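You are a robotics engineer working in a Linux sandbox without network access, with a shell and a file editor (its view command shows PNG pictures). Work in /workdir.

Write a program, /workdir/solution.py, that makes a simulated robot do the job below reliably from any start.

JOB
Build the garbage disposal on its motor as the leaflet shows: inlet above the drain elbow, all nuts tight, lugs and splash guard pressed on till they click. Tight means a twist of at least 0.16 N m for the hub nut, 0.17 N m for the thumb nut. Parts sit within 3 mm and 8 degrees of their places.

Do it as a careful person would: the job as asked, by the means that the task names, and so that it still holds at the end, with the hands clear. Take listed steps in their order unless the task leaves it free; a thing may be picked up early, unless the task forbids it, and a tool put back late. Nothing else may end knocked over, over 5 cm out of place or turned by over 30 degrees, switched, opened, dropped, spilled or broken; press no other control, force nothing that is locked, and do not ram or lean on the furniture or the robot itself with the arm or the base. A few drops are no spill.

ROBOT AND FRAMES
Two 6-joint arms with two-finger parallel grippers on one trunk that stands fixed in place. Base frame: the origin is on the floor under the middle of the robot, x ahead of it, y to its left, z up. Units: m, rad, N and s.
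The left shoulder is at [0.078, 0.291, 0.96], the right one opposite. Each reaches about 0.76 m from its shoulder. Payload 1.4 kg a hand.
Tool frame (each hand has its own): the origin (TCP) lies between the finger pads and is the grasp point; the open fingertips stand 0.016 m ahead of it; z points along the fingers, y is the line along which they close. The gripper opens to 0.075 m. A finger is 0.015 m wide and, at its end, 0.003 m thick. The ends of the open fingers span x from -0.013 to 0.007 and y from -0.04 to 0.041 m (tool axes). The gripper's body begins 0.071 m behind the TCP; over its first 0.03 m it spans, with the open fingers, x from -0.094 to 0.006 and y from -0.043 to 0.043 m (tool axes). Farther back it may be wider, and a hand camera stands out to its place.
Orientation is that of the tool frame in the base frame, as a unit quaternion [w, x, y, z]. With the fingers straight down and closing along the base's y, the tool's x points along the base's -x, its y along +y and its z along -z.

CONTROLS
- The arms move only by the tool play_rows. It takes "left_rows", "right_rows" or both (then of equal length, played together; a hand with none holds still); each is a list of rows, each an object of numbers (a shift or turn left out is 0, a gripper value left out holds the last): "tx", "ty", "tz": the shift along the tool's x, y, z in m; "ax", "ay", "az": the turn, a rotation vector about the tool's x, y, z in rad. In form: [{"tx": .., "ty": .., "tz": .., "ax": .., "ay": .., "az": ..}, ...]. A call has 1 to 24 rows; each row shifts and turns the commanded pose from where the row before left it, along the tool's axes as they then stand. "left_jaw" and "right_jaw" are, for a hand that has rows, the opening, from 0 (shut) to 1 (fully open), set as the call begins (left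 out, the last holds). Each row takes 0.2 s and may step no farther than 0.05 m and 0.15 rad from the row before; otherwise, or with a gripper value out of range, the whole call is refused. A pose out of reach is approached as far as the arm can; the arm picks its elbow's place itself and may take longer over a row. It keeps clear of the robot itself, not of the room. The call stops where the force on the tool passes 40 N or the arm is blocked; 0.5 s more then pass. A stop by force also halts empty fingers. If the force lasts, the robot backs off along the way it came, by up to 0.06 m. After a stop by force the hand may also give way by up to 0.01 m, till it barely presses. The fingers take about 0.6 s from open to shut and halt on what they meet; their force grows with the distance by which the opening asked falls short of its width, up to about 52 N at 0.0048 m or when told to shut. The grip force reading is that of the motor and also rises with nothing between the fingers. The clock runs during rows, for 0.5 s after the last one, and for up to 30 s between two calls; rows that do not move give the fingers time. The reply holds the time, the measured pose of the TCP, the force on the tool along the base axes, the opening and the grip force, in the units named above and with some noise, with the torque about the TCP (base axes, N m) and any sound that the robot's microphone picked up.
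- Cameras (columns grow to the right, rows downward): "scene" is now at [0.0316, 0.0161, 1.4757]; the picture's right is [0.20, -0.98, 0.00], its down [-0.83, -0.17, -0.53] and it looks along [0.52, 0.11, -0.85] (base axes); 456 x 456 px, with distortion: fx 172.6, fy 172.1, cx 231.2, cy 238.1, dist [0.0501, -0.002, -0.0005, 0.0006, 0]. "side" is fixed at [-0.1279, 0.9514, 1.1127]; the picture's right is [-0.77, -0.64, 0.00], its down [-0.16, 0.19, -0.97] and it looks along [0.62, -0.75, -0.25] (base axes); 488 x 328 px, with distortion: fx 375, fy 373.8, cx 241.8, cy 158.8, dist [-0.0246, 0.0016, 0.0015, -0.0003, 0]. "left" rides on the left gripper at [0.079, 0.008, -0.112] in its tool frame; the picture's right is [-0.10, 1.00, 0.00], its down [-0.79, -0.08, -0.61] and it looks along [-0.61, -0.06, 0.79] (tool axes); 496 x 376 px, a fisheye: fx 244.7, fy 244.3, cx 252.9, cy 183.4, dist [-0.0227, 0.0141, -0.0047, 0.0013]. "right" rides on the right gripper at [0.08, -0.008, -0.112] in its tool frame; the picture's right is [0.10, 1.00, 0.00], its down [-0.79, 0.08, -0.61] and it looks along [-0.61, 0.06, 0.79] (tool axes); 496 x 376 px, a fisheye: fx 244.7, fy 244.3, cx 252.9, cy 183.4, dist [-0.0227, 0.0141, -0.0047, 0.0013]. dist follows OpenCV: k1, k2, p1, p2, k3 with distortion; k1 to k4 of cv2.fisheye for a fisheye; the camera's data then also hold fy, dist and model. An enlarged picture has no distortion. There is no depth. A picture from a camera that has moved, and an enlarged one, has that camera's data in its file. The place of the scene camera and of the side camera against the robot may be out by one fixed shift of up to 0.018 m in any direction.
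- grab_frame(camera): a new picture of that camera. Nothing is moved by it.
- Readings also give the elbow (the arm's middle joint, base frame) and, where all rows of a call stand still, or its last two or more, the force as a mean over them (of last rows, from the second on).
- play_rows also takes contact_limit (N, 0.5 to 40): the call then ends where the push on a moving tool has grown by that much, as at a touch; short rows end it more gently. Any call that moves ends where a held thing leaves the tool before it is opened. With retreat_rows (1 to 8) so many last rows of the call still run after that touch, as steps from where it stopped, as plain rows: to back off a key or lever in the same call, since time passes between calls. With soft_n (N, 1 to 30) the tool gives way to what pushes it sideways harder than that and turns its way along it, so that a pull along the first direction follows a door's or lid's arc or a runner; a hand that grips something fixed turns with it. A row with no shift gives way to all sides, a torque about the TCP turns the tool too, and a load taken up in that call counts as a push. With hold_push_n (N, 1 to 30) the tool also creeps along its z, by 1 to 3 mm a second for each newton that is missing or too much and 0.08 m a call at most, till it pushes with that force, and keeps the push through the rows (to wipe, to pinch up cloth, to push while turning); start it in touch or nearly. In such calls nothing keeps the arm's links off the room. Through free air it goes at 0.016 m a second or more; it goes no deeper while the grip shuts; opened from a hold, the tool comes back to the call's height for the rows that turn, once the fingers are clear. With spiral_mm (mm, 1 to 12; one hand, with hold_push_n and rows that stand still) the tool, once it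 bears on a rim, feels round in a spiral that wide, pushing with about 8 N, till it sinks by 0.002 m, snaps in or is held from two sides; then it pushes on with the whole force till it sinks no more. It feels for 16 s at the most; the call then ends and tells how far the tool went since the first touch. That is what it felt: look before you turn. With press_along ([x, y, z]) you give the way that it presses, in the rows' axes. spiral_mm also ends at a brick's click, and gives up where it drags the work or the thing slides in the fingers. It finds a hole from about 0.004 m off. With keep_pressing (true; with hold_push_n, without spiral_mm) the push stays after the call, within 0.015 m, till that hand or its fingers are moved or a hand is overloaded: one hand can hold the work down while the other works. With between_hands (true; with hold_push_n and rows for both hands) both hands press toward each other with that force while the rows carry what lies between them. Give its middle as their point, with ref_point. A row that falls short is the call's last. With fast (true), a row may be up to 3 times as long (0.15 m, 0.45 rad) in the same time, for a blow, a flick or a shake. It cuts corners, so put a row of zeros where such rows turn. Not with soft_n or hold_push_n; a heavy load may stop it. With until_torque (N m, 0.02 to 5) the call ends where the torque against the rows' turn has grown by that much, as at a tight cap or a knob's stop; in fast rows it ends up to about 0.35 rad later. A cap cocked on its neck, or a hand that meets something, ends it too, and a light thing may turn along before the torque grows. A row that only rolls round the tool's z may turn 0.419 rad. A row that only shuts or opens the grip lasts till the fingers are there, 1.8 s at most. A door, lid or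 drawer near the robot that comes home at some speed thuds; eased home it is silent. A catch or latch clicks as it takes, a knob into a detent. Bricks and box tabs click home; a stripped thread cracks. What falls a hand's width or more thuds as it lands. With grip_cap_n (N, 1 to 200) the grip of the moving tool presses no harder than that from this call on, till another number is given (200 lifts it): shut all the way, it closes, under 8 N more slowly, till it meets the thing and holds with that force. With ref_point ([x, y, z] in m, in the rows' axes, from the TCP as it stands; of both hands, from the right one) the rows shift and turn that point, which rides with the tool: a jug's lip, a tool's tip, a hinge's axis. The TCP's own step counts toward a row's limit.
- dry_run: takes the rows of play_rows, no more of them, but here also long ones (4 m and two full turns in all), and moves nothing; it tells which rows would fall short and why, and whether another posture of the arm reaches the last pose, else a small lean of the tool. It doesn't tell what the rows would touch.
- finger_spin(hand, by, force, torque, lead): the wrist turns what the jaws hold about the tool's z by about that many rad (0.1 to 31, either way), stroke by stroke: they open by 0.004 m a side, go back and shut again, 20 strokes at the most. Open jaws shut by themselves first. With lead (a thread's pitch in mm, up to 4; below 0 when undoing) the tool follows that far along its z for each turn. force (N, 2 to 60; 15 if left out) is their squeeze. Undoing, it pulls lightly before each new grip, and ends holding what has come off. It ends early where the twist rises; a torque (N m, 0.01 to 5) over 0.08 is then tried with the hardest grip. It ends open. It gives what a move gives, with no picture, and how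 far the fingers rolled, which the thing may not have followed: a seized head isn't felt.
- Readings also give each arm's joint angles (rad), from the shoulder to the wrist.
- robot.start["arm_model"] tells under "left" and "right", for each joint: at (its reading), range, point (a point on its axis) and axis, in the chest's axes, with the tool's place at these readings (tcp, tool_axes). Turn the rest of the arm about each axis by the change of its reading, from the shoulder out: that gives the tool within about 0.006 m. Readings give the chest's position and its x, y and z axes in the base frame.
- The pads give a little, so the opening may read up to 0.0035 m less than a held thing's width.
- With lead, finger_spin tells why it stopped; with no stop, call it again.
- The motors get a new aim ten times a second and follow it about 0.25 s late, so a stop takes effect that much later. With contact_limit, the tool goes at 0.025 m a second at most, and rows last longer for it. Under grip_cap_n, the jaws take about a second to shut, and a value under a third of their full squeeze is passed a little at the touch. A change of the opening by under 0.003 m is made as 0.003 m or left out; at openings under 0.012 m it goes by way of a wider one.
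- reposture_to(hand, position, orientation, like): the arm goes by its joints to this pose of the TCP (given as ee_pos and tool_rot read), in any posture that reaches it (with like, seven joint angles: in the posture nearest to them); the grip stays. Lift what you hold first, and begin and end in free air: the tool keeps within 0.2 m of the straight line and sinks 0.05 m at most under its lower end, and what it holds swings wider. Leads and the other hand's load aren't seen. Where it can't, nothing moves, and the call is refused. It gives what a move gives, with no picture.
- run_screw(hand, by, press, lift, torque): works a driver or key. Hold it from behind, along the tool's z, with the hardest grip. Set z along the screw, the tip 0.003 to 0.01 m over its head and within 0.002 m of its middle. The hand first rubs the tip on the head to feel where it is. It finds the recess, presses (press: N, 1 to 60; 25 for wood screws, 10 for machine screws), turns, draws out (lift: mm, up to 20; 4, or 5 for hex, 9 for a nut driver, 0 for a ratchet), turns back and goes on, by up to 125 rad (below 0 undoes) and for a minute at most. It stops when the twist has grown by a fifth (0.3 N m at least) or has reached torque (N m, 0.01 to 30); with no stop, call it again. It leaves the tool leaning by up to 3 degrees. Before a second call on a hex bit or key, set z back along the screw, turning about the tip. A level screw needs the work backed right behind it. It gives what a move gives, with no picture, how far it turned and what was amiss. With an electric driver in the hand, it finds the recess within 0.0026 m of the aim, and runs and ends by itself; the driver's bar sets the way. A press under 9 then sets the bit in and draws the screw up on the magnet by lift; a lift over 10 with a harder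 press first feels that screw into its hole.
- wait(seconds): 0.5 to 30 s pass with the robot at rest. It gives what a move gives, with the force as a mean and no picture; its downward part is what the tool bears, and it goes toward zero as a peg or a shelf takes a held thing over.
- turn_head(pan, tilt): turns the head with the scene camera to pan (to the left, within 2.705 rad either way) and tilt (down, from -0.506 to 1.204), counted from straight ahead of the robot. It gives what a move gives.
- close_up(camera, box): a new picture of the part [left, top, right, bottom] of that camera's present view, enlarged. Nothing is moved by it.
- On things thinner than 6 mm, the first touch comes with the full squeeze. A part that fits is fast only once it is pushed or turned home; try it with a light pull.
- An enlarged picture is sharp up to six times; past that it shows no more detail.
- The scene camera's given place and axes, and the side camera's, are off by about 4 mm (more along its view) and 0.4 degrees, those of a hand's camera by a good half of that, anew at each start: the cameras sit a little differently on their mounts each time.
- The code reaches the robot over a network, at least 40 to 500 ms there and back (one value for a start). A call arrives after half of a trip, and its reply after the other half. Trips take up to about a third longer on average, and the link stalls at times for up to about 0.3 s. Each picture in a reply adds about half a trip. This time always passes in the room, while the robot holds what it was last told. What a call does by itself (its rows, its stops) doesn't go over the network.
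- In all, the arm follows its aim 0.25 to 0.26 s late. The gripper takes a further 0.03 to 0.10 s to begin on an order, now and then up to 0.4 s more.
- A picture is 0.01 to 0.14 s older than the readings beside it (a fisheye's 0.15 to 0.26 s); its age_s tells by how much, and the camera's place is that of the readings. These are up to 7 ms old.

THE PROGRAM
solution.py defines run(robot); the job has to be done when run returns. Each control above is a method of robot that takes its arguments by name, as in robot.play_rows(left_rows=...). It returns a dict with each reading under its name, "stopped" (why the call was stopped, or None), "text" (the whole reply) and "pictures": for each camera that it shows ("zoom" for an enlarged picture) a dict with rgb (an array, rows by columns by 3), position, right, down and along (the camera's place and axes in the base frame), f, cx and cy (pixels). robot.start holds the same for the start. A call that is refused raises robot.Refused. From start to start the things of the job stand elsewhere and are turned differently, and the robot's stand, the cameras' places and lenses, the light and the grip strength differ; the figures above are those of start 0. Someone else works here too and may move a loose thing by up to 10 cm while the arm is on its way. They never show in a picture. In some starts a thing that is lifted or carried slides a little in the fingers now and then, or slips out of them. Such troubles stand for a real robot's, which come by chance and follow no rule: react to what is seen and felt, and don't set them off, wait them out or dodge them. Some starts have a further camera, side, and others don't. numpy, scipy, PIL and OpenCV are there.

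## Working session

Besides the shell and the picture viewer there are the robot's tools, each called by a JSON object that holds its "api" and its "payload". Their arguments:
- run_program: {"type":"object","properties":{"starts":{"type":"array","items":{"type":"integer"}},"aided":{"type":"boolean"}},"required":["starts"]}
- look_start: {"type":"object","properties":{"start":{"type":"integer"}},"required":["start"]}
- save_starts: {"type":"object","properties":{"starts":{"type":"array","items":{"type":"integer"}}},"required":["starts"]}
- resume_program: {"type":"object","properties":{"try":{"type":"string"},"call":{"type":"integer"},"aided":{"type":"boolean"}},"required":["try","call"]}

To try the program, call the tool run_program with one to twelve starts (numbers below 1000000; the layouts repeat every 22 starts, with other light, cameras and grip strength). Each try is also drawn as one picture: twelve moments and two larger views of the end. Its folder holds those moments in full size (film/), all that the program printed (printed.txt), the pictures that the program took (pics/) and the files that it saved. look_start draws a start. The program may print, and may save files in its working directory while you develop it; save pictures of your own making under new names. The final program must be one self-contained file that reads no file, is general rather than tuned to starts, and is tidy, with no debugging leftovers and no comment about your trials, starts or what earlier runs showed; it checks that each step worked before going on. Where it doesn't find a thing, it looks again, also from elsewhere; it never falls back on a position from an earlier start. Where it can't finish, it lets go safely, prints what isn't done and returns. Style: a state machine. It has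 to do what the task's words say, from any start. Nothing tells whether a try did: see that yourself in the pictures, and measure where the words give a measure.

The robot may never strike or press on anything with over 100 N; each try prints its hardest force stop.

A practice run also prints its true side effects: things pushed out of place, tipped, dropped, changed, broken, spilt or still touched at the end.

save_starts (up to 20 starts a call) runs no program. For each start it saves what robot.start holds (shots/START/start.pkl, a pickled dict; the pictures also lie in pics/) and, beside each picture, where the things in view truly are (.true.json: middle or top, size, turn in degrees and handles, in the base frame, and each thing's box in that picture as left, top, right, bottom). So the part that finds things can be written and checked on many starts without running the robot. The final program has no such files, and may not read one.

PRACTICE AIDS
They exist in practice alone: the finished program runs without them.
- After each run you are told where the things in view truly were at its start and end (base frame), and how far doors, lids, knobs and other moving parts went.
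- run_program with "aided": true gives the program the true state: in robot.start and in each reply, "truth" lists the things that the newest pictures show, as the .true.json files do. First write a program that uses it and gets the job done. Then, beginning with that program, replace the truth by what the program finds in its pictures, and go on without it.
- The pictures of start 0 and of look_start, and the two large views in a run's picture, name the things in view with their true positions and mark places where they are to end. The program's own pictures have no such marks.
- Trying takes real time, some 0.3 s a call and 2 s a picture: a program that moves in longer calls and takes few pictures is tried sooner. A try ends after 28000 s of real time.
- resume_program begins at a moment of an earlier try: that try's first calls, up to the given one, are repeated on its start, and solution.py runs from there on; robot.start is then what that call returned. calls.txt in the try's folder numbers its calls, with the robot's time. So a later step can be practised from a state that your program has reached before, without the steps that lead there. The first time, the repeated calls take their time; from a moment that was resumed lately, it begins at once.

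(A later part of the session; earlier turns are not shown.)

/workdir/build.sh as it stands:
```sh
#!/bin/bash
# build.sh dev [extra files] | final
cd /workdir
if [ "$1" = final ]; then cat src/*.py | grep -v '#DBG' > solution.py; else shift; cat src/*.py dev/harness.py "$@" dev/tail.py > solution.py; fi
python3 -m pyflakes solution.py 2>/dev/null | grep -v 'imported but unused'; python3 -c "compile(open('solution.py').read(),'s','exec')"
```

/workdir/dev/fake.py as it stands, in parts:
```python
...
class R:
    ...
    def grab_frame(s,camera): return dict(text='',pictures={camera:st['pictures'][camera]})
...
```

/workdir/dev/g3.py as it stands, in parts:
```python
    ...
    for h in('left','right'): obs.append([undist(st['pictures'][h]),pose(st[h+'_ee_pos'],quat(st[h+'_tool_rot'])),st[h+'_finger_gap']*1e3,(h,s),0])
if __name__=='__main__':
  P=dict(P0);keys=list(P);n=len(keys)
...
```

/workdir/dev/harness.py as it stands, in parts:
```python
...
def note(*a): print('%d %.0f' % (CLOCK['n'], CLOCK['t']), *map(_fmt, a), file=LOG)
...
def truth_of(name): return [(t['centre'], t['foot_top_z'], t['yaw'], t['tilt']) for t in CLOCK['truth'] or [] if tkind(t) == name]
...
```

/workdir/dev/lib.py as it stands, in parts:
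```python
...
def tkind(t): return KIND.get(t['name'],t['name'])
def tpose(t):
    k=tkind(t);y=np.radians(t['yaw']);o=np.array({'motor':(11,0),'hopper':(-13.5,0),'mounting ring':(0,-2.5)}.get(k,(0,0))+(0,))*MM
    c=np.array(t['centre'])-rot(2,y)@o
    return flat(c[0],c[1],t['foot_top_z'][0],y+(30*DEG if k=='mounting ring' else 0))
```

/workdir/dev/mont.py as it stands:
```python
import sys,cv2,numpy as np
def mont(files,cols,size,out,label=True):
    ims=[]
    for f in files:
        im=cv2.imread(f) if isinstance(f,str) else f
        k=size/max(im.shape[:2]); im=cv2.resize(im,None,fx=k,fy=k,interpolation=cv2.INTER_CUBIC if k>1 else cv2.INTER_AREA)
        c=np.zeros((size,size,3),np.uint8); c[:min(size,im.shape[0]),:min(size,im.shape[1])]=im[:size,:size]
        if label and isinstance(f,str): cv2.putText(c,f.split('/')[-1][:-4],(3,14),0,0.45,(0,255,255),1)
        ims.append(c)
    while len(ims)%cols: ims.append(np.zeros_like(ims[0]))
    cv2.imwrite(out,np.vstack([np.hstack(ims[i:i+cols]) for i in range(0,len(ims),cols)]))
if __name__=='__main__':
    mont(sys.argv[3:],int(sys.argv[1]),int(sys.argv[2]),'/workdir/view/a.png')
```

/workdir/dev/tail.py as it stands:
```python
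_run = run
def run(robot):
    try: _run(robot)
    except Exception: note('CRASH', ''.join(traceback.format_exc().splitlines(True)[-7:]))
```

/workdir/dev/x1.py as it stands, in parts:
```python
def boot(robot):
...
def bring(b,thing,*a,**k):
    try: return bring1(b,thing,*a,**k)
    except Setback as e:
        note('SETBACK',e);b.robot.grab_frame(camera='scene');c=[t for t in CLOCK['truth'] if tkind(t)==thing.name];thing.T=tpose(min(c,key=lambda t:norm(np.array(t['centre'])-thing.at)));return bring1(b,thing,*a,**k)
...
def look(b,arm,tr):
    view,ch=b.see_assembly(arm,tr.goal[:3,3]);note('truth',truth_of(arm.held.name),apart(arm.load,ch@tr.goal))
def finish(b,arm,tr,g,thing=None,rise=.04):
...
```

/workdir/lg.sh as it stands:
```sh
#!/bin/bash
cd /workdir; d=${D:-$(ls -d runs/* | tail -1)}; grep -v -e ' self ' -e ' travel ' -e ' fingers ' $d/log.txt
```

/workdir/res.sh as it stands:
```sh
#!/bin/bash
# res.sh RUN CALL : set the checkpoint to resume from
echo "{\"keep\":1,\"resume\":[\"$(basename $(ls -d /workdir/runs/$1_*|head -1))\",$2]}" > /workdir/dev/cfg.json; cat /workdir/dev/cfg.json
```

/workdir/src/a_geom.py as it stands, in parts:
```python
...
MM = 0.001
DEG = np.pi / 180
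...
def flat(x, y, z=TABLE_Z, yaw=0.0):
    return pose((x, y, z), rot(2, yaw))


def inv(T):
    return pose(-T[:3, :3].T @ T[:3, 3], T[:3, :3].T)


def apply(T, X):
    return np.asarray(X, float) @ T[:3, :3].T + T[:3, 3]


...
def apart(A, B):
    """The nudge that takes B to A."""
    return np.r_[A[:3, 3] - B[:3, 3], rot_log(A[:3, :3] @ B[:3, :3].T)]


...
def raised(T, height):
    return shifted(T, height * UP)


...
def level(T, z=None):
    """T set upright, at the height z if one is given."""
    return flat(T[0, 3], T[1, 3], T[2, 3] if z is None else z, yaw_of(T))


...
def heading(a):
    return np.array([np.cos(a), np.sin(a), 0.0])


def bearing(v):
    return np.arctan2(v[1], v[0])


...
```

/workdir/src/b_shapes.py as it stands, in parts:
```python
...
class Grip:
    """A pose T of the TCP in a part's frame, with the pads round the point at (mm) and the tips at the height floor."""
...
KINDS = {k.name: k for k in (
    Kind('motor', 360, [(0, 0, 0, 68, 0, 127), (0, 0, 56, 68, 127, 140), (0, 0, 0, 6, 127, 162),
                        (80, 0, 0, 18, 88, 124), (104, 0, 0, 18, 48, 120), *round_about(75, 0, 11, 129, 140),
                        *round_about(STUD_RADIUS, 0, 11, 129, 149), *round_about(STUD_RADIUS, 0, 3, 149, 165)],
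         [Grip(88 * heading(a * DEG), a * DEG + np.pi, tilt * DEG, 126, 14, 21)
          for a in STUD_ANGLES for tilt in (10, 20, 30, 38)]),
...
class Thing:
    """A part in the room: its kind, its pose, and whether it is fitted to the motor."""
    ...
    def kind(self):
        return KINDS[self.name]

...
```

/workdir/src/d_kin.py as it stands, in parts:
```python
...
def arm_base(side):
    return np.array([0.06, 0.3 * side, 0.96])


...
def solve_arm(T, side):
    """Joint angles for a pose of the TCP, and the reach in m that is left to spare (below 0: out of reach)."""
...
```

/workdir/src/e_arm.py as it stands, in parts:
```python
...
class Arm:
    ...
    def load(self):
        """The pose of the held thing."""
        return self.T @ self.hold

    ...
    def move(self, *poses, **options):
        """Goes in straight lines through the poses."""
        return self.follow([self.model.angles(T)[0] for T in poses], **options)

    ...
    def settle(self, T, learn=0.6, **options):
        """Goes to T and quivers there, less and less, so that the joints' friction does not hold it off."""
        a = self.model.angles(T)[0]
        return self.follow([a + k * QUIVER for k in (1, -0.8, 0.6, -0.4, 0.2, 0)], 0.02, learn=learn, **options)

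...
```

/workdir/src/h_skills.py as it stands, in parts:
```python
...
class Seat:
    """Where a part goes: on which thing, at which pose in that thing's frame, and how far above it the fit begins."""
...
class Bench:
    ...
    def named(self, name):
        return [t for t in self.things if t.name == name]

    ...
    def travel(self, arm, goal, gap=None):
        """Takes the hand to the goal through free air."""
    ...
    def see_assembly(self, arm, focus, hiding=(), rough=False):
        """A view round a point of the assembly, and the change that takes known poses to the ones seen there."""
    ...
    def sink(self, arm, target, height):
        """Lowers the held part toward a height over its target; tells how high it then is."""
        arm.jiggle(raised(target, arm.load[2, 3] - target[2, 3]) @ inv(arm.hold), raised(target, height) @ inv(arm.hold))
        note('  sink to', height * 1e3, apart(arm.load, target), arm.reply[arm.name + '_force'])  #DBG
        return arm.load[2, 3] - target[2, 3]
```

```bash
cd /workdir && ./lg.sh | grep -v -e '   left' | awk '!/assembly|back/ || n++%4==0' | cut -c1-200; ls runs/028*/ov/*.jpg | tail -30 | xargs -n1 basename | tr '\n' ' '
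```

```text
395 690 plan mounting ring left 44 2.64 [-150.7 -323.6 702.8 | -63.1 -4.0 -2.4]
399 697 sight mounting ring 0.792 687 [0.5 0.6 3.4 | -0.2 -0.1 0.7]
400 700 over grasp [1.5 1.1 -1.3 | 0.1 -0.1 -0.3]
401 702 at grasp [-1.2 2.7 -6.5 | 0.4 0.2 0.1]
402 703 gap 0.0066 53.5 [-0.1 0.4 -0.0 | 0.2 -0.0 -0.0]
405 709 hold mounting ring 0.797 681 [0.2 0.2 0.6 | 0.8 -0.1 0.4]
406 709 assembly 0.761 276 [0.8 0.9 0.5 | 0.3 0.4 0.3]
406 709 miss [4.3 -2.7 2.4 | 0.7 -1.0 1.0]
408 712 miss [0.9 -1.9 4.4 | 0.1 -0.1 -0.1]
410 714 miss [1.4 -1.4 3.5 | -0.1 -0.7 -0.0]
412 717 miss [1.3 -1.6 2.3 | -0.1 -0.3 -0.2]
414 719 assembly 0.74 269 [1.3 0.1 0.4 | 0.2 0.6 -0.1]
414 719 miss [0.6 -0.5 0.7 | 0.1 0.2 -0.1]
416 722 miss [-0.1 0.6 -0.4 | 0.0 -0.2 0.0]
418 724 miss [0.2 0.4 -0.5 | -0.1 -0.0 0.2]
418 724 == CHECKPOINT lined mounting ring real 674 cpu 3
418 724 truth [([0.392, 0.297, 0.985], [0.976, 0.993], 104.0, 1)] [([0.385, 0.287, 0.823], [0.74, 0.905], -106.0, 0)]
419 728   sink to -4 [0.4 -0.9 1.0 | -0.0 -0.2 0.0] [3.2, 0.4, 4.8]
420 728 truth [([0.392, 0.298, 0.96], [0.951, 0.969], 105.0, 1)] [0.5 0.2 1.2 | -0.2 -0.2 0.0]
423 731 assembly 0.725 193 [0.9 -0.0 -0.1 | 0.3 0.4 0.1]
423 731 RESULT mounting ring 0.815 [0.1 0.2 0.1 | -0.1 0.1 0.6] [([0.392, 0.298, 0.959], [0.951, 0.967], 105.0, 0)]
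423 731 == CHECKPOINT done mounting ring real 696 cpu 4
423 731 plan splash guard left 10 0.764 [-145.3 218.9 -61.2 | -16.6 0.1 -4.8]
426 735 sight splash guard 0.783 597 [1.1 -0.2 2.1 | -0.3 -0.3 -0.4]
427 738 over grasp [-1.6 1.4 -4.6 | -0.5 0.5 0.1]
428 741 at grasp [-0.9 2.3 -4.1 | 0.3 0.5 -0.1]
429 743 gap 0.0142 26.4 [-0.5 -0.0 -0.0 | 0.1 0.2 -0.1]
432 749 hold splash guard 0.767 555 [-2.4 -0.4 -0.5 | 0.1 0.0 1.7]
433 749 miss [-1.2 -0.2 -2.7 | 0.9 0.2 -0.0]
435 752 miss [0.1 -2.1 2.8 | 0.2 -0.0 -0.0]
437 754 miss [-0.2 -0.9 1.0 | -0.4 -0.0 0.0]
439 757 assembly 0.707 198 [1.0 0.2 0.7 | 0.5 0.6 -0.1]
439 757 miss [0.1 0.2 0.3 | 0.0 0.0 0.0]
439 757 == CHECKPOINT lined splash guard real 763 cpu 6
439 757 truth [([0.389, 0.297, 0.986], [0.976, 0.997], -18.0, 1)] [([0.385, 0.287, 0.823], [0.74, 0.905], -106.0, 0)]
440 759   sink to -8 [0.4 0.2 -4.6 | 0.1 -0.1 0.0] [6.4, -0.8, 3.0]
441 759 truth [([0.389, 0.297, 0.978], [0.967, 0.989], -18.0, 1)] [0.3 0.3 -4.7 | -0.0 -0.2 -1.8]
442 761 press 0.018 [-0.6 0.5 -13.0 | 0.1 0.1 0.1] [3.75, -0.25, 3.99] 0.0142
443 761 truth [([0.389, 0.297, 0.97], [0.959, 0.981], -18.0, 1)] [-0.5 0.1 -12.5 | 0.1 0.0 -1.7]
444 764 press 0.028 [-0.1 -0.2 -13.9 | -0.0 -1.2 0.0] [3.3, -0.88, 8.96] 0.0142
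445 764 truth [([0.389, 0.297, 0.97], [0.959, 0.981], -18.0, 2)] [-0.2 -0.0 -13.6 | 0.1 -1.3 -1.8]
446 766 press 0.038 [0.2 -0.1 -14.5 | -0.1 -2.0 0.1] [3.44, -0.84, 15.15] 0.0142
447 766 assembly 0.762 198 [1.4 -0.2 -0.2 | 0.7 0.7 0.3]
447 766 truth [([0.389, 0.297, 0.97], [0.958, 0.982], -18.0, 2)] [-0.1 0.2 -13.5 | -0.3 -2.0 -2.0]
448 768 press 0.048 [0.8 -0.4 -14.7 | -0.4 -3.2 0.1] [1.51, 0.02, 19.65] 0.0142
449 768 truth [([0.389, 0.297, 0.97], [0.958, 0.983], -18.0, 2)] [0.4 -0.2 -13.6 | -0.3 -3.3 -1.9]
0399_sightmountingring.jpg 0405_holdmountingring.jpg 0406_assembly.jpg 0408_assembly.jpg 0410_assembly.jpg 0412_assembly.jpg 0414_assembly.jpg 0416_assembly.jpg 0418_assembly.jpg 0420_assembly.jpg 0423_assembly.jpg 0423_done.jpg 0426_sightsplashguard.jpg 0432_holdsplashguard.jpg 0433_assembly.jpg 0435_assembly.jpg 0437_assembly.jpg 0439_assembly.jpg 0441_assembly.jpg 0443_assembly.jpg 0445_assembly.jpg 0447_assembly.jpg 0449_assembly.jpg 
```

```bash
cd /workdir && cat > dev/x3.py <<'E'
def run(robot):
    b=boot(robot);m=b.motor;arm,tr,g,seat=b.cur
    b.sink(arm,g,-.02)
    for d in (.048,.056,.064,.072,.080,.088):
        arm.move(raised(g,-d)@inv(arm.hold),step=.006,after=3);note('press',d,apart(arm.load,g),arm.reply.get('left_mean force'),arm.gap);look(b,arm,tr)
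        if arm.reply.get('heard') or arm.reply['stopped']: break
    g=raised(g,-.014);tr.goal=raised(tr.goal,-.014)
    arm.move(raised(g,-.002)@inv(arm.hold));look(b,arm,tr)
    finish(b,arm,tr,g)
    arm,tr,g=bring(b,b.named('stopper')[0],Seat('stopper','motor',(0,0,222),17),m,tilt=20*DEG,drop=.004)
    b.sink(arm,g,-.006);look(b,arm,tr);finish(b,arm,tr,g)
E
./res.sh 028 439; ./build.sh dev dev/x1.py dev/x3.py
```

```text
{"keep":1,"resume":["028_start14",439]}
```

{"api": "resume_program", "payload": {"try": "028_start14", "call": 439, "aided": true}}

```text
start 14: the program ran to its end; ended at 813 s after 41 calls; force stops 0; side effects: none; picture: runs/029_start14/film.png
truly, at the start (base frame, m): disposal motor middle [0.452, 0.276, 0.823], turned -88.0 degrees; shaft seal middle [0.239, 0.343, 0.745], turned -27.0 degrees; turntable middle [0.455, 0.076, 0.748], turned -97.0 degrees; grind ring middle [0.312, 0.535, 0.756], turned -94.0 degrees; chamber gasket middle [0.349, 0.762, 0.744], turned -73.0 degrees; disposal hopper middle [0.553, 0.527, 0.782], turned 163.0 degrees; mounting ring middle [0.507, -0.136, 0.748], turned 95.0 degrees; disposal stopper middle [0.337, 0.05, 0.755], turned 94.0 degrees; swivel lug middle [0.288, 0.332, 0.745], turned -147.0 degrees; swivel lug middle [0.3, 0.211, 0.745], turned 30.0 degrees; hub nut middle [0.238, 0.024, 0.746], turned -63.0 degrees; thumb nut middle [0.318, 0.255, 0.754], turned -156.0 degrees; thumb nut middle [0.579, 0.229, 0.754], turned 178.0 degrees; thumb nut middle [0.309, 0.136, 0.754], turned -74.0 degrees; splash guard middle [0.35, -0.105, 0.75], turned -84.0 degrees
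truly, at the end (base frame, m): disposal motor middle [0.385, 0.287, 0.823], turned -106.0 degrees; chamber gasket middle [0.389, 0.298, 0.884], turned -94.0 degrees; disposal hopper middle [0.392, 0.308, 0.931], turned -106.0 degrees; mounting ring middle [0.392, 0.297, 0.959], turned 105.0 degrees; disposal stopper middle [0.39, 0.297, 0.978], turned 134.0 degrees; swivel lug middle [0.288, 0.332, 0.745], turned -147.0 degrees; thumb nut middle [0.318, 0.255, 0.754], turned -156.0 degrees; thumb nut middle [0.579, 0.229, 0.754], turned 178.0 degrees; thumb nut middle [0.414, 0.388, 0.909], turned -76.0 degrees; splash guard middle [0.389, 0.297, 0.97], turned -19.0 degrees
```

```bash
cd /workdir && ./lg.sh | grep -v -e '   left' | awk '!/assembly|back/ || n++%4==0' | cut -c1-200; ls runs/029*/ov/*.jpg | tail -30 | xargs -n1 basename | tr '\n' ' '
```

```text
440 760   sink to -20 [-0.0 -0.2 -13.2 | 0.0 -0.7 0.1] [2.8, -0.8, 6.2]
441 762 press 0.048 [0.8 -0.7 -14.9 | -0.4 -3.3 0.1] [1.51, -0.05, 19.33] 0.0142
442 762 assembly 0.727 204 [1.4 -0.2 -0.1 | 0.4 0.7 0.0]
442 762 truth [([0.389, 0.297, 0.971], [0.958, 0.983], -18.0, 3)] [0.6 -0.4 -14.1 | -0.3 -3.4 -1.7]
443 764 press 0.056 [1.5 -0.6 -15.2 | -0.5 -4.2 0.1] [-0.2, 0.41, 21.95] 0.0142
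444 764 truth [([0.389, 0.297, 0.971], [0.958, 0.983], -18.0, 3)] [0.7 -0.6 -13.7 | -0.3 -4.5 -1.5]
445 767 press 0.064 [1.3 -0.8 -16.2 | -0.4 -4.8 0.2] [-1.25, 0.35, 26.06] 0.0142
446 767 truth [([0.389, 0.297, 0.97], [0.958, 0.982], -18.0, 2)] [1.0 -0.7 -13.6 | -0.3 -5.1 -1.4]
447 769 press 0.072 [1.1 -0.8 -21.1 | -0.6 -5.0 0.3] [-2.78, 1.13, 27.56] 0.0142
448 769 truth [([0.389, 0.297, 0.97], [0.958, 0.982], -18.0, 2)] [1.6 -0.7 -14.7 | -0.5 -6.1 -1.5]
449 771 press 0.08 [1.6 -1.0 -24.8 | -0.5 -5.3 0.7] [-3.52, 0.69, 29.81] 0.0145
450 771 assembly 0.648 207 [-1.1 -0.5 -6.6 | 0.4 0.7 -0.3]
450 771 truth [([0.389, 0.297, 0.97], [0.958, 0.983], -18.0, 2)] [3.8 -0.4 -17.5 | -0.4 -5.3 -0.7]
451 774 press 0.088 [2.1 -1.1 -26.5 | -0.5 -5.8 1.1] [-3.71, 0.54, 33.76] 0.0145
452 774 truth [([0.389, 0.297, 0.97], [0.958, 0.982], -17.0, 2)] [4.1 -0.5 -18.4 | -0.3 -5.9 -0.4]
454 776 truth [([0.388, 0.297, 0.975], [0.959, 0.991], -18.0, 6)] [0.8 0.6 -0.7 | 0.2 -1.0 -1.6]
457 779 RESULT splash guard 0.81 [0.2 0.5 1.5 | -0.7 -0.8 -1.5] [([0.389, 0.297, 0.97], [0.96, 0.98], -19.0, 0)]
457 779 == CHECKPOINT done splash guard real 233 cpu 3
457 779 plan stopper left 20 0.0803 [-13.6 82.1 116.2 | -29.0 1.3 2.6]
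460 783 sight stopper 0.847 743 [0.0 -0.4 1.6 | 0.0 -0.4 0.1]
461 786 over grasp [-0.9 3.0 -1.7 | 0.2 0.2 -0.1]
462 788 at grasp [-1.0 1.4 -0.9 | -0.2 0.3 -0.1]
463 790 gap 0.0205 53.4 [0.1 0.1 0.0 | -0.0 -0.0 0.0]
466 795 hold stopper 0.672 661 [-0.1 -0.0 -0.1 | -0.1 -0.0 -0.0]
467 795 assembly 0.71 213 [1.0 0.4 0.3 | 0.6 0.4 0.3]
467 795 miss [0.8 -3.0 -5.1 | 0.2 -0.2 -0.0]
469 798 miss [-0.2 -2.6 2.0 | 0.0 0.1 0.0]
471 801 miss [0.4 -0.6 0.8 | 0.1 0.1 0.0]
473 803 miss [0.6 -1.1 0.7 | -0.2 -0.1 0.0]
475 806 assembly 0.686 216 [0.7 -0.1 0.3 | 0.8 0.6 0.1]
475 806 miss [0.3 -0.1 0.2 | 0.0 -0.1 -0.0]
475 806 == CHECKPOINT lined stopper real 298 cpu 5
475 806 truth [([0.389, 0.297, 0.997], [0.981, 1.013], 134.0, 1)] [([0.385, 0.287, 0.823], [0.74, 0.905], -106.0, 0)]
476 809   sink to -6 [0.8 -0.7 1.7 | 0.0 -0.8 -0.0] [0.2, 0.0, 4.0]
477 809 truth [([0.39, 0.297, 0.978], [0.963, 0.994], 134.0, 1)] [0.2 0.2 2.3 | -0.1 -0.7 -0.3]
480 813 RESULT stopper 0.758 [0.3 0.2 2.1 | -0.7 -1.0 -0.6] [([0.39, 0.297, 0.978], [0.963, 0.993], 134.0, 0)]
480 813 == CHECKPOINT done stopper real 321 cpu 6
0442_assembly.jpg 0444_assembly.jpg 0446_assembly.jpg 0448_assembly.jpg 0450_assembly.jpg 0452_assembly.jpg 0454_assembly.jpg 0457_assembly.jpg 0457_done.jpg 0460_sightstopper.jpg 0466_holdstopper.jpg 0467_assembly.jpg 0469_assembly.jpg 0471_assembly.jpg 0473_assembly.jpg 0475_assembly.jpg 0477_assembly.jpg 0480_assembly.jpg 0480_done.jpg 
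```

```bash
cd /workdir && grep -c heard runs/028*/spy.txt runs/029*/spy.txt; cat > dev/x3.py <<'E'
def run(robot):
    b=boot(robot);m=b.motor;arm,tr,g,seat=b.cur;gd=b.named('splash guard')[0]
    gd.T=m.T@flat(0,0,.22)
    view,ch=b.see_assembly(arm,gd.at)
    G=Grip((15,0),0,15*DEG,20,0,75)
    T=level(ch@gd.T);T=flat(*T[:3,3],bearing(T[:3,3]-arm.base))@G.T
    b.travel(arm,raised(T,.02),.075);arm.settle(raised(T,.006),.9);arm.settle(raised(T,.006));note('over',apart(arm.T,T))
    for d in (.01,.02,.03,.04,.048,.056,.064,.072):
        arm.move(raised(T,-d),step=.006,after=3);b.robot.grab_frame(camera='scene');note('press',d,apart(arm.T,T),arm.reply.get('left_mean force'),arm.gap,truth_of('splash guard'))
        if arm.reply.get('heard') or arm.reply['stopped']: break
    b.see_assembly(arm,gd.at)
    arm.move(raised(T,.03));b.see_assembly(arm,gd.at);note(truth_of('splash guard'))
E
./res.sh 029 457; ./build.sh dev dev/x1.py dev/x3.py
```

```text
runs/028_start14/spy.txt:0
runs/029_start14/spy.txt:0
{"keep":1,"resume":["029_start14",457]}
```

{"api": "resume_program", "payload": {"try": "029_start14", "call": 457, "aided": true}}

```text
start 14: the program ran to its end; ended at 798 s after 17 calls; force stops 0; side effects: none; picture: runs/030_start14/film.png
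truly, at the start (base frame, m): disposal motor middle [0.452, 0.276, 0.823], turned -88.0 degrees; shaft seal middle [0.239, 0.343, 0.745], turned -27.0 degrees; turntable middle [0.455, 0.076, 0.748], turned -97.0 degrees; grind ring middle [0.312, 0.535, 0.756], turned -94.0 degrees; chamber gasket middle [0.349, 0.762, 0.744], turned -73.0 degrees; disposal hopper middle [0.553, 0.527, 0.782], turned 163.0 degrees; mounting ring middle [0.507, -0.136, 0.748], turned 95.0 degrees; disposal stopper middle [0.337, 0.05, 0.755], turned 94.0 degrees; swivel lug middle [0.288, 0.332, 0.745], turned -147.0 degrees; swivel lug middle [0.3, 0.211, 0.745], turned 30.0 degrees; hub nut middle [0.238, 0.024, 0.746], turned -63.0 degrees; thumb nut middle [0.318, 0.255, 0.754], turned -156.0 degrees; thumb nut middle [0.579, 0.229, 0.754], turned 178.0 degrees; thumb nut middle [0.309, 0.136, 0.754], turned -74.0 degrees; splash guard middle [0.35, -0.105, 0.75], turned -84.0 degrees
truly, at the end (base frame, m): disposal motor middle [0.385, 0.287, 0.823], turned -106.0 degrees; turntable middle [0.388, 0.298, 0.884], turned -44.0 degrees; grind ring middle [0.389, 0.299, 0.882], turned -152.0 degrees; chamber gasket middle [0.39, 0.298, 0.884], turned -94.0 degrees; disposal hopper middle [0.392, 0.308, 0.931], turned -106.0 degrees; mounting ring middle [0.392, 0.297, 0.959], turned 105.0 degrees; disposal stopper middle [0.337, 0.05, 0.755], turned 94.0 degrees; swivel lug middle [0.288, 0.332, 0.745], turned -147.0 degrees; thumb nut middle [0.318, 0.255, 0.754], turned -156.0 degrees; thumb nut middle [0.579, 0.229, 0.754], turned 178.0 degrees; thumb nut middle [0.414, 0.388, 0.909], turned -76.0 degrees; splash guard middle [0.389, 0.297, 0.969], turned -19.0 degrees
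```

```bash
cd /workdir && ./lg.sh | grep -v -e '   left' | cut -c1-200; python3 dev/mont.py 3 496 runs/030*/ov/*.jpg
```

```text
458 779 assembly 0.733 260 [0.7 0.4 1.0 | 0.6 0.4 0.1]
461 785 over [0.6 -1.0 5.7 | 0.0 -0.1 -0.1]
463 787 press 0.01 [0.4 -0.1 -0.3 | -0.0 -1.5 -0.1] [1.87, -0.18, 6.04] 0.0749 [([0.389, 0.297, 0.97], [0.96, 0.98], -19.0, 0)]
465 789 press 0.02 [0.5 -0.1 -0.8 | -0.0 -2.3 -0.1] [2.52, -0.29, 11.31] 0.0749 [([0.389, 0.297, 0.97], [0.96, 0.98], -19.0, 0)]
467 791 press 0.03 [0.5 -0.3 -1.4 | -0.1 -3.4 -0.1] [0.95, -0.47, 16.53] 0.0749 [([0.389, 0.297, 0.97], [0.959, 0.98], -19.0, 1)]
469 793 press 0.04 [0.5 -0.4 -2.0 | -0.1 -4.6 -0.1] [-2.04, -0.31, 19.05] 0.0749 [([0.389, 0.297, 0.969], [0.958, 0.981], -19.0, 1)]
470 795 HEARD snap
471 795 press 0.048 [-0.4 -0.5 -2.8 | 0.1 -5.1 0.0] [-3.6, -0.69, 22.88] 0.0749 [([0.389, 0.297, 0.969], [0.959, 0.979], -19.0, 0)]
472 795 assembly 0.568 222 [1.5 0.4 -2.0 | 0.3 0.8 0.2]
474 798 assembly 0.65 232 [0.5 1.4 -0.5 | 0.3 0.3 0.1]
474 798 [([0.389, 0.297, 0.969], [0.959, 0.979], -19.0, 0)]
```

View /workdir/view/a.png

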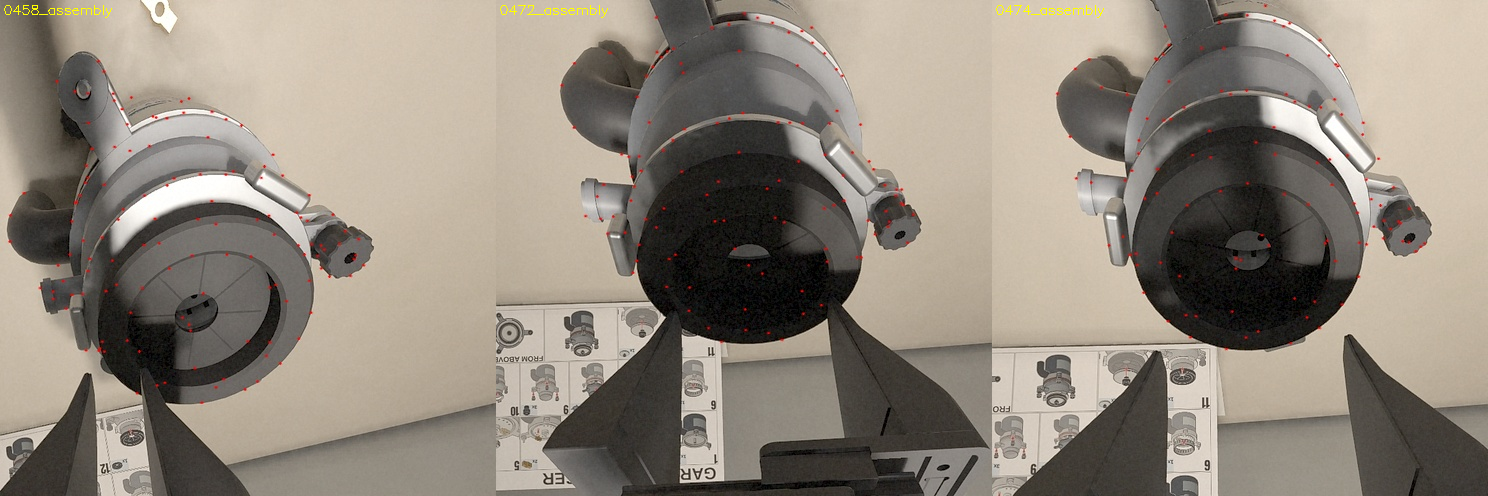

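```bash
cd /workdir/dev && cat > lay.py <<'E'
from lib import *
def layout(s):
    th={}
    for f in sorted(glob.glob(f'/workdir/shots/{s}/pics/*.true.json')):
        for t in json.load(open(f))['things']: th[(t['name'],tuple(t['centre']))]=t
    return [Thing(tkind(t),tpose(t)) for t in th.values() if tkind(t) in KINDS],[t for t in th.values() if tkind(t) not in KINDS]
AB={'motor':'M','seal':'se','turntable':'T','lug':'l','hub nut':'h','grind ring':'G','gasket':'Ga','hopper':'H','thumb nut':'t','mounting ring':'R','splash guard':'S','stopper':'st'}
K=235
def px(p): return (int(235-K*p[1]),int(225-K*p[0]))
def plot(things,title,extra=()):
    im=np.full((232,470,3),255,np.uint8)
    for sd in(1,-1):
        for r,c in((.48,(200,255,200)),(.655,(200,200,255))): cv2.circle(im,px((.06,.3*sd)),int(r*K),c,1)
    cv2.rectangle(im,px((.166,.44)),px((0,-.44)),(220,220,220),-1)
    for t in things:
        for x,y,ri,ro,z0,z1 in t.kind.tubes: cv2.circle(im,px(apply(t.T,(x,y,0))),max(1,int(ro*K)),(0,0,200) if t.name=='motor' else (120,60,0),1,cv2.LINE_AA)
        u=px(t.at);cv2.putText(im,AB[t.name],(u[0]-5,u[1]+(4 if t.kind.radius>.03 else -4)),0,.33,(0,0,0),1)
    for e in extra:
        c=np.array(e['centre']);d=heading(e['yaw']*DEG)*e['size'][0]/2;cv2.line(im,px(c-d),px(c+d),(0,150,150),2)
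    cv2.putText(im,title,(3,225),0,.5,(0,0,0),1);im[0]=im[:,0]=0
    return im
def sheet(ims,cols=4):
    while len(ims)%cols: ims.append(np.zeros_like(ims[0]))
    cv2.imwrite('/workdir/view/a.png',np.vstack([np.hstack(ims[i:i+cols]) for i in range(0,len(ims),cols)]))
if __name__=='__main__':
    ims=[]
    for s in range(22):
        th,ex=layout(s);ims.append(plot(th,'%d (%d)'%(s,len(th)),ex))
    sheet(ims)
E
python3 lay.py
```

```text
(no output)
```

View /workdir/view/a.png

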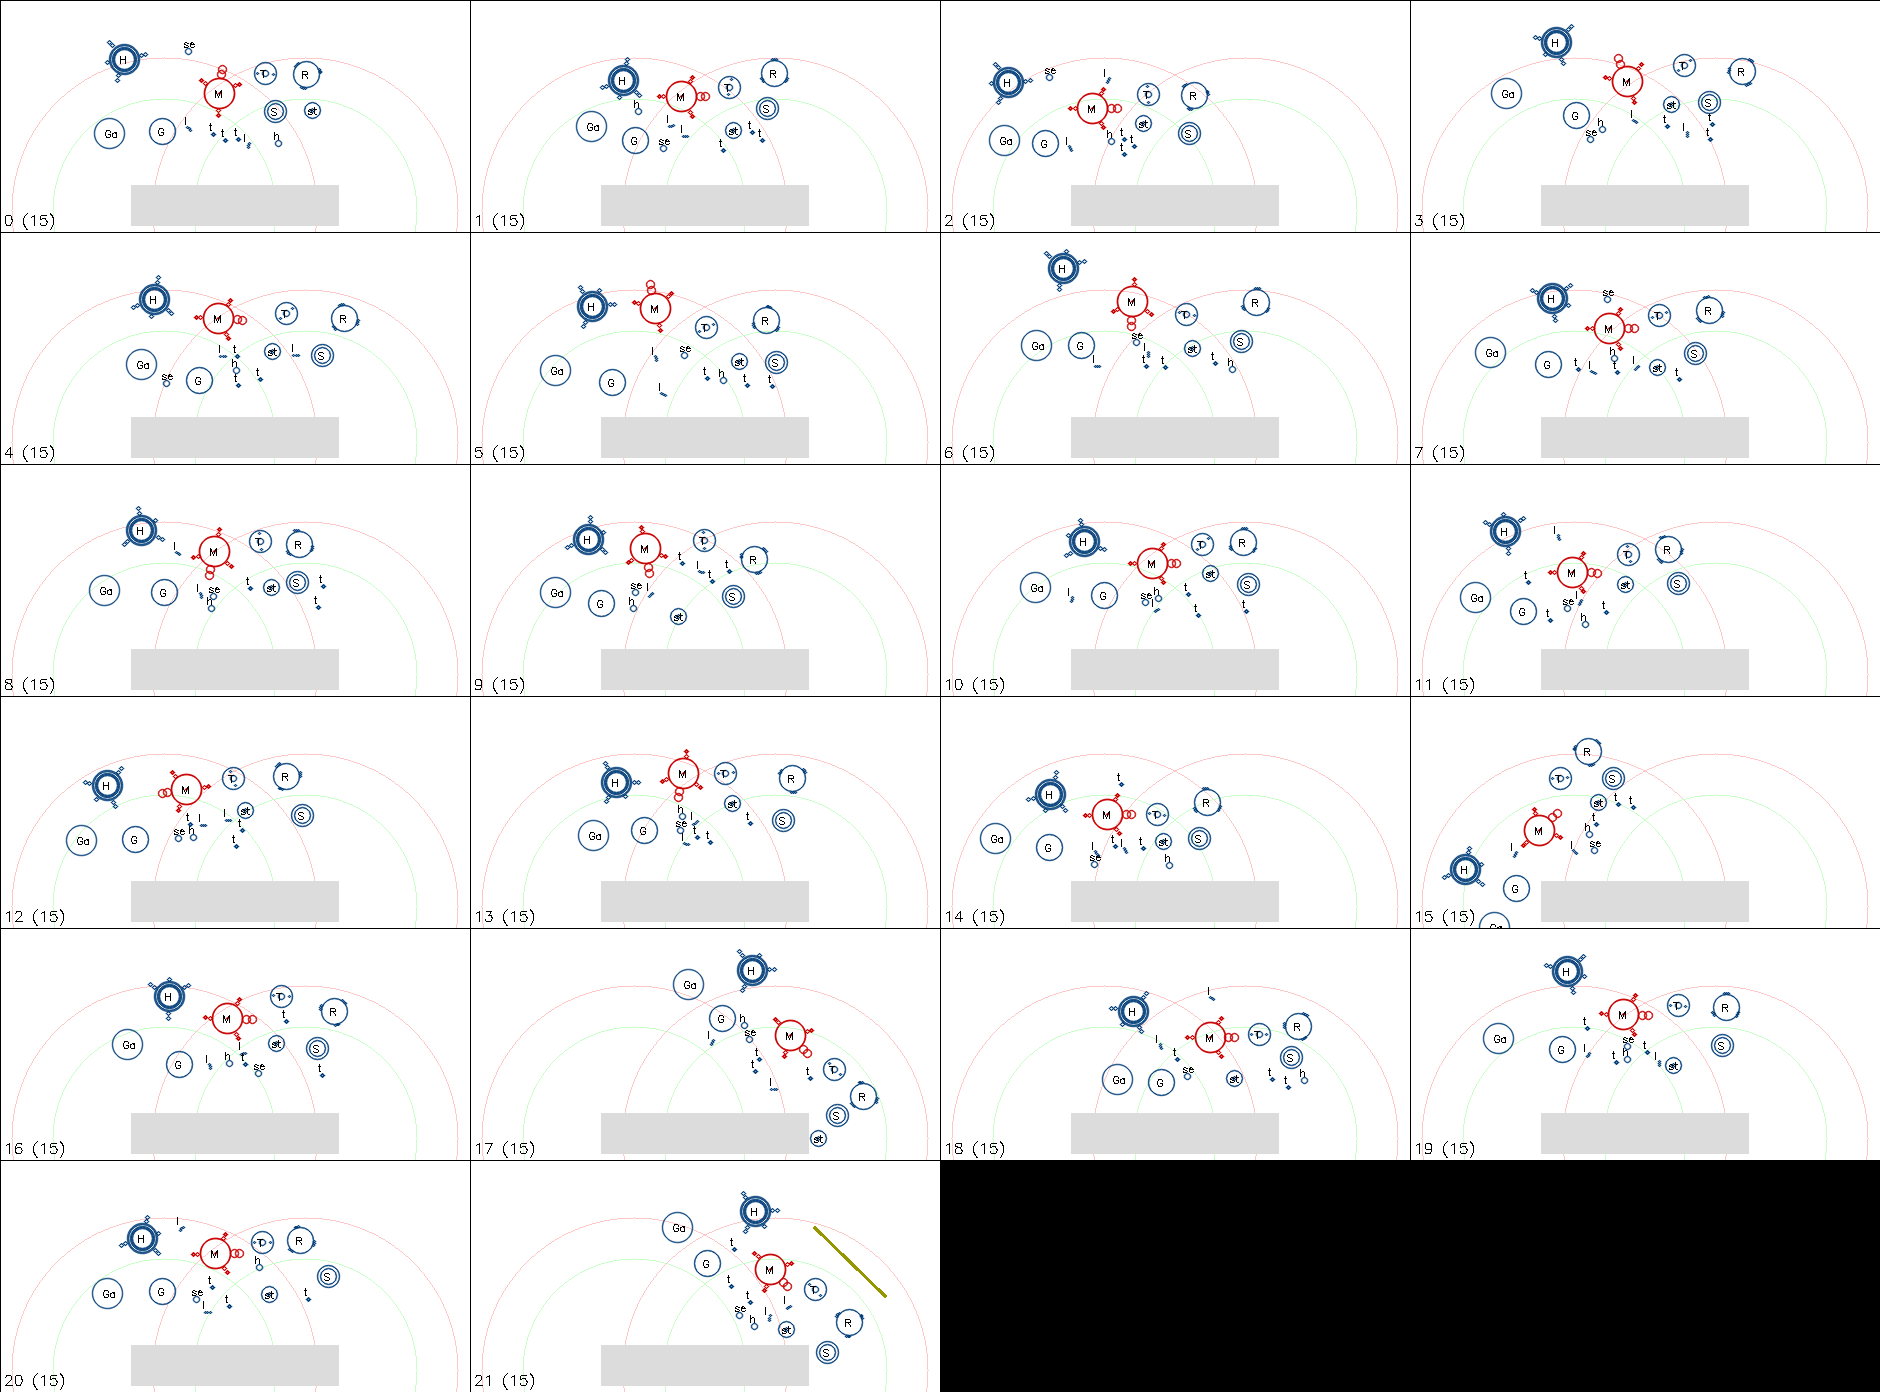

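```bash
cd /workdir/dev && cat > r1.py <<'E'
from lib import *
exec(open('/workdir/src/e_arm.py').read().split('class Setback')[0])
b=arm_base(1)
def rng(r,tilt):
    g=Grip((0,0),0,tilt*DEG,15,14,24.5);best=n=0
    for y in np.arange(-2.5,2.5,.05):
        ok=solve_arm(flat(b[0]+r,b[1],.902,y)@g.T,1)[1]>.006
        n=n+1 if ok else 0;best=max(best,n)
    return best*.05
print('r   ',[0,10,15,20,25,30,35,40])
for r in np.arange(.2,.62,.02): print('%.2f'%r,['%.1f'%rng(r,t) for t in (0,10,15,20,25,30,35,40)])
Z={'seal':126+50,'turntable':136+40,'lug':140+25,'hub nut':152+25,'grind ring':126+30,'gasket':175,'hopper':149+31,'thumb nut':180,'mounting ring':211+37,'splash guard':250,'stopper':255}
for k,z in Z.items():
    out=[]
    for zz in (0.02,z*MM):
      row=[]
      for tilt in (0,10,20,30,38,44):
        G=[g for g in KINDS[k].grips if abs(g.tilt-tilt*DEG)<.01][:2]
        row.append(max(r for r in np.arange(.2,.8,.005) if r<.21 or any(solve_arm(flat(b[0]+r,b[1],.74+zz,y)@g.T,1)[1]>.004 for g in G for y in np.arange(0,6.28,.26))))
      out.append(' '.join('%.2f'%v for v in row))
    print('%14s'%k,' | '.join(out))
E
python3 r1.py
```

```text
r    [0, 10, 15, 20, 25, 30, 35, 40]
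0.20 ['4.5', '4.2', '4.0', '3.9', '3.7', '3.5', '3.2', '3.1']
0.22 ['4.4', '4.2', '4.0', '3.9', '3.7', '3.6', '3.4', '3.2']
0.24 ['4.4', '4.2', '4.0', '3.9', '3.7', '3.6', '3.4', '3.2']
0.26 ['4.4', '4.2', '4.0', '3.9', '3.8', '3.6', '3.5', '3.2']
0.28 ['4.4', '4.2', '4.0', '3.9', '3.8', '3.6', '3.5', '3.4']
0.30 ['4.2', '4.0', '4.0', '3.9', '3.8', '3.7', '3.5', '3.4']
0.32 ['4.2', '4.0', '4.0', '3.9', '3.8', '3.7', '3.6', '3.4']
0.34 ['4.2', '4.0', '4.0', '3.9', '3.8', '3.7', '3.6', '3.5']
0.36 ['4.2', '4.0', '4.0', '3.9', '3.8', '3.7', '3.6', '3.5']
0.38 ['4.2', '4.0', '4.0', '3.9', '3.8', '3.7', '3.6', '3.4']
0.40 ['4.2', '4.0', '4.0', '4.0', '3.8', '3.6', '3.4', '3.2']
0.42 ['4.2', '4.0', '4.0', '3.8', '3.6', '3.4', '3.2', '3.2']
0.44 ['1.4', '4.0', '3.8', '3.5', '3.4', '3.2', '3.2', '3.1']
0.46 ['0.8', '3.6', '3.2', '3.2', '3.1', '3.1', '3.1', '3.0']
0.48 ['0.2', '2.1', '2.7', '2.8', '2.9', '2.9', '2.9', '2.9']
0.50 ['0.0', '0.0', '1.2', '2.2', '2.6', '2.7', '2.7', '2.8']
0.52 ['0.0', '0.0', '0.0', '1.2', '2.0', '2.2', '2.4', '2.5']
0.54 ['0.0', '0.0', '0.0', '0.0', '1.2', '1.8', '2.1', '2.1']
0.56 ['0.0', '0.0', '0.0', '0.0', '0.0', '1.2', '1.7', '2.0']
0.58 ['0.0', '0.0', '0.0', '0.0', '0.0', '0.0', '1.2', '1.6']
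0.60 ['0.0', '0.0', '0.0', '0.0', '0.0', '0.0', '0.0', '1.2']
          seal 0.55 0.53 0.57 0.62 0.65 0.68 | 0.49 0.48 0.53 0.58 0.62 0.64
     turntable 0.55 0.53 0.57 0.62 0.65 0.68 | 0.49 0.48 0.53 0.58 0.61 0.64
           lug 0.55 0.53 0.57 0.62 0.65 0.68 | 0.50 0.49 0.53 0.58 0.62 0.65
       hub nut 0.55 0.53 0.57 0.62 0.65 0.67 | 0.49 0.48 0.53 0.58 0.61 0.64
    grind ring 0.59 0.58 0.60 0.63 0.66 0.68 | 0.54 0.53 0.56 0.59 0.63 0.65
        gasket 0.60 0.59 0.61 0.64 0.67 0.69 | 0.54 0.53 0.56 0.60 0.63 0.66
        hopper 0.57 0.56 0.58 0.62 0.65 0.67 | 0.44 0.45 0.50 0.55 0.59 0.62
     thumb nut 0.55 0.53 0.57 0.62 0.65 0.67 | 0.48 0.48 0.52 0.57 0.61 0.64
 mounting ring 0.60 0.59 0.60 0.64 0.67 0.69 | 0.44 0.45 0.51 0.55 0.59 0.62
  splash guard 0.58 0.57 0.59 0.63 0.66 0.68 | 0.42 0.44 0.50 0.54 0.58 0.61
       stopper 0.55 0.53 0.57 0.62 0.65 0.67 | 0.33 0.40 0.47 0.52 0.57 0.60
```

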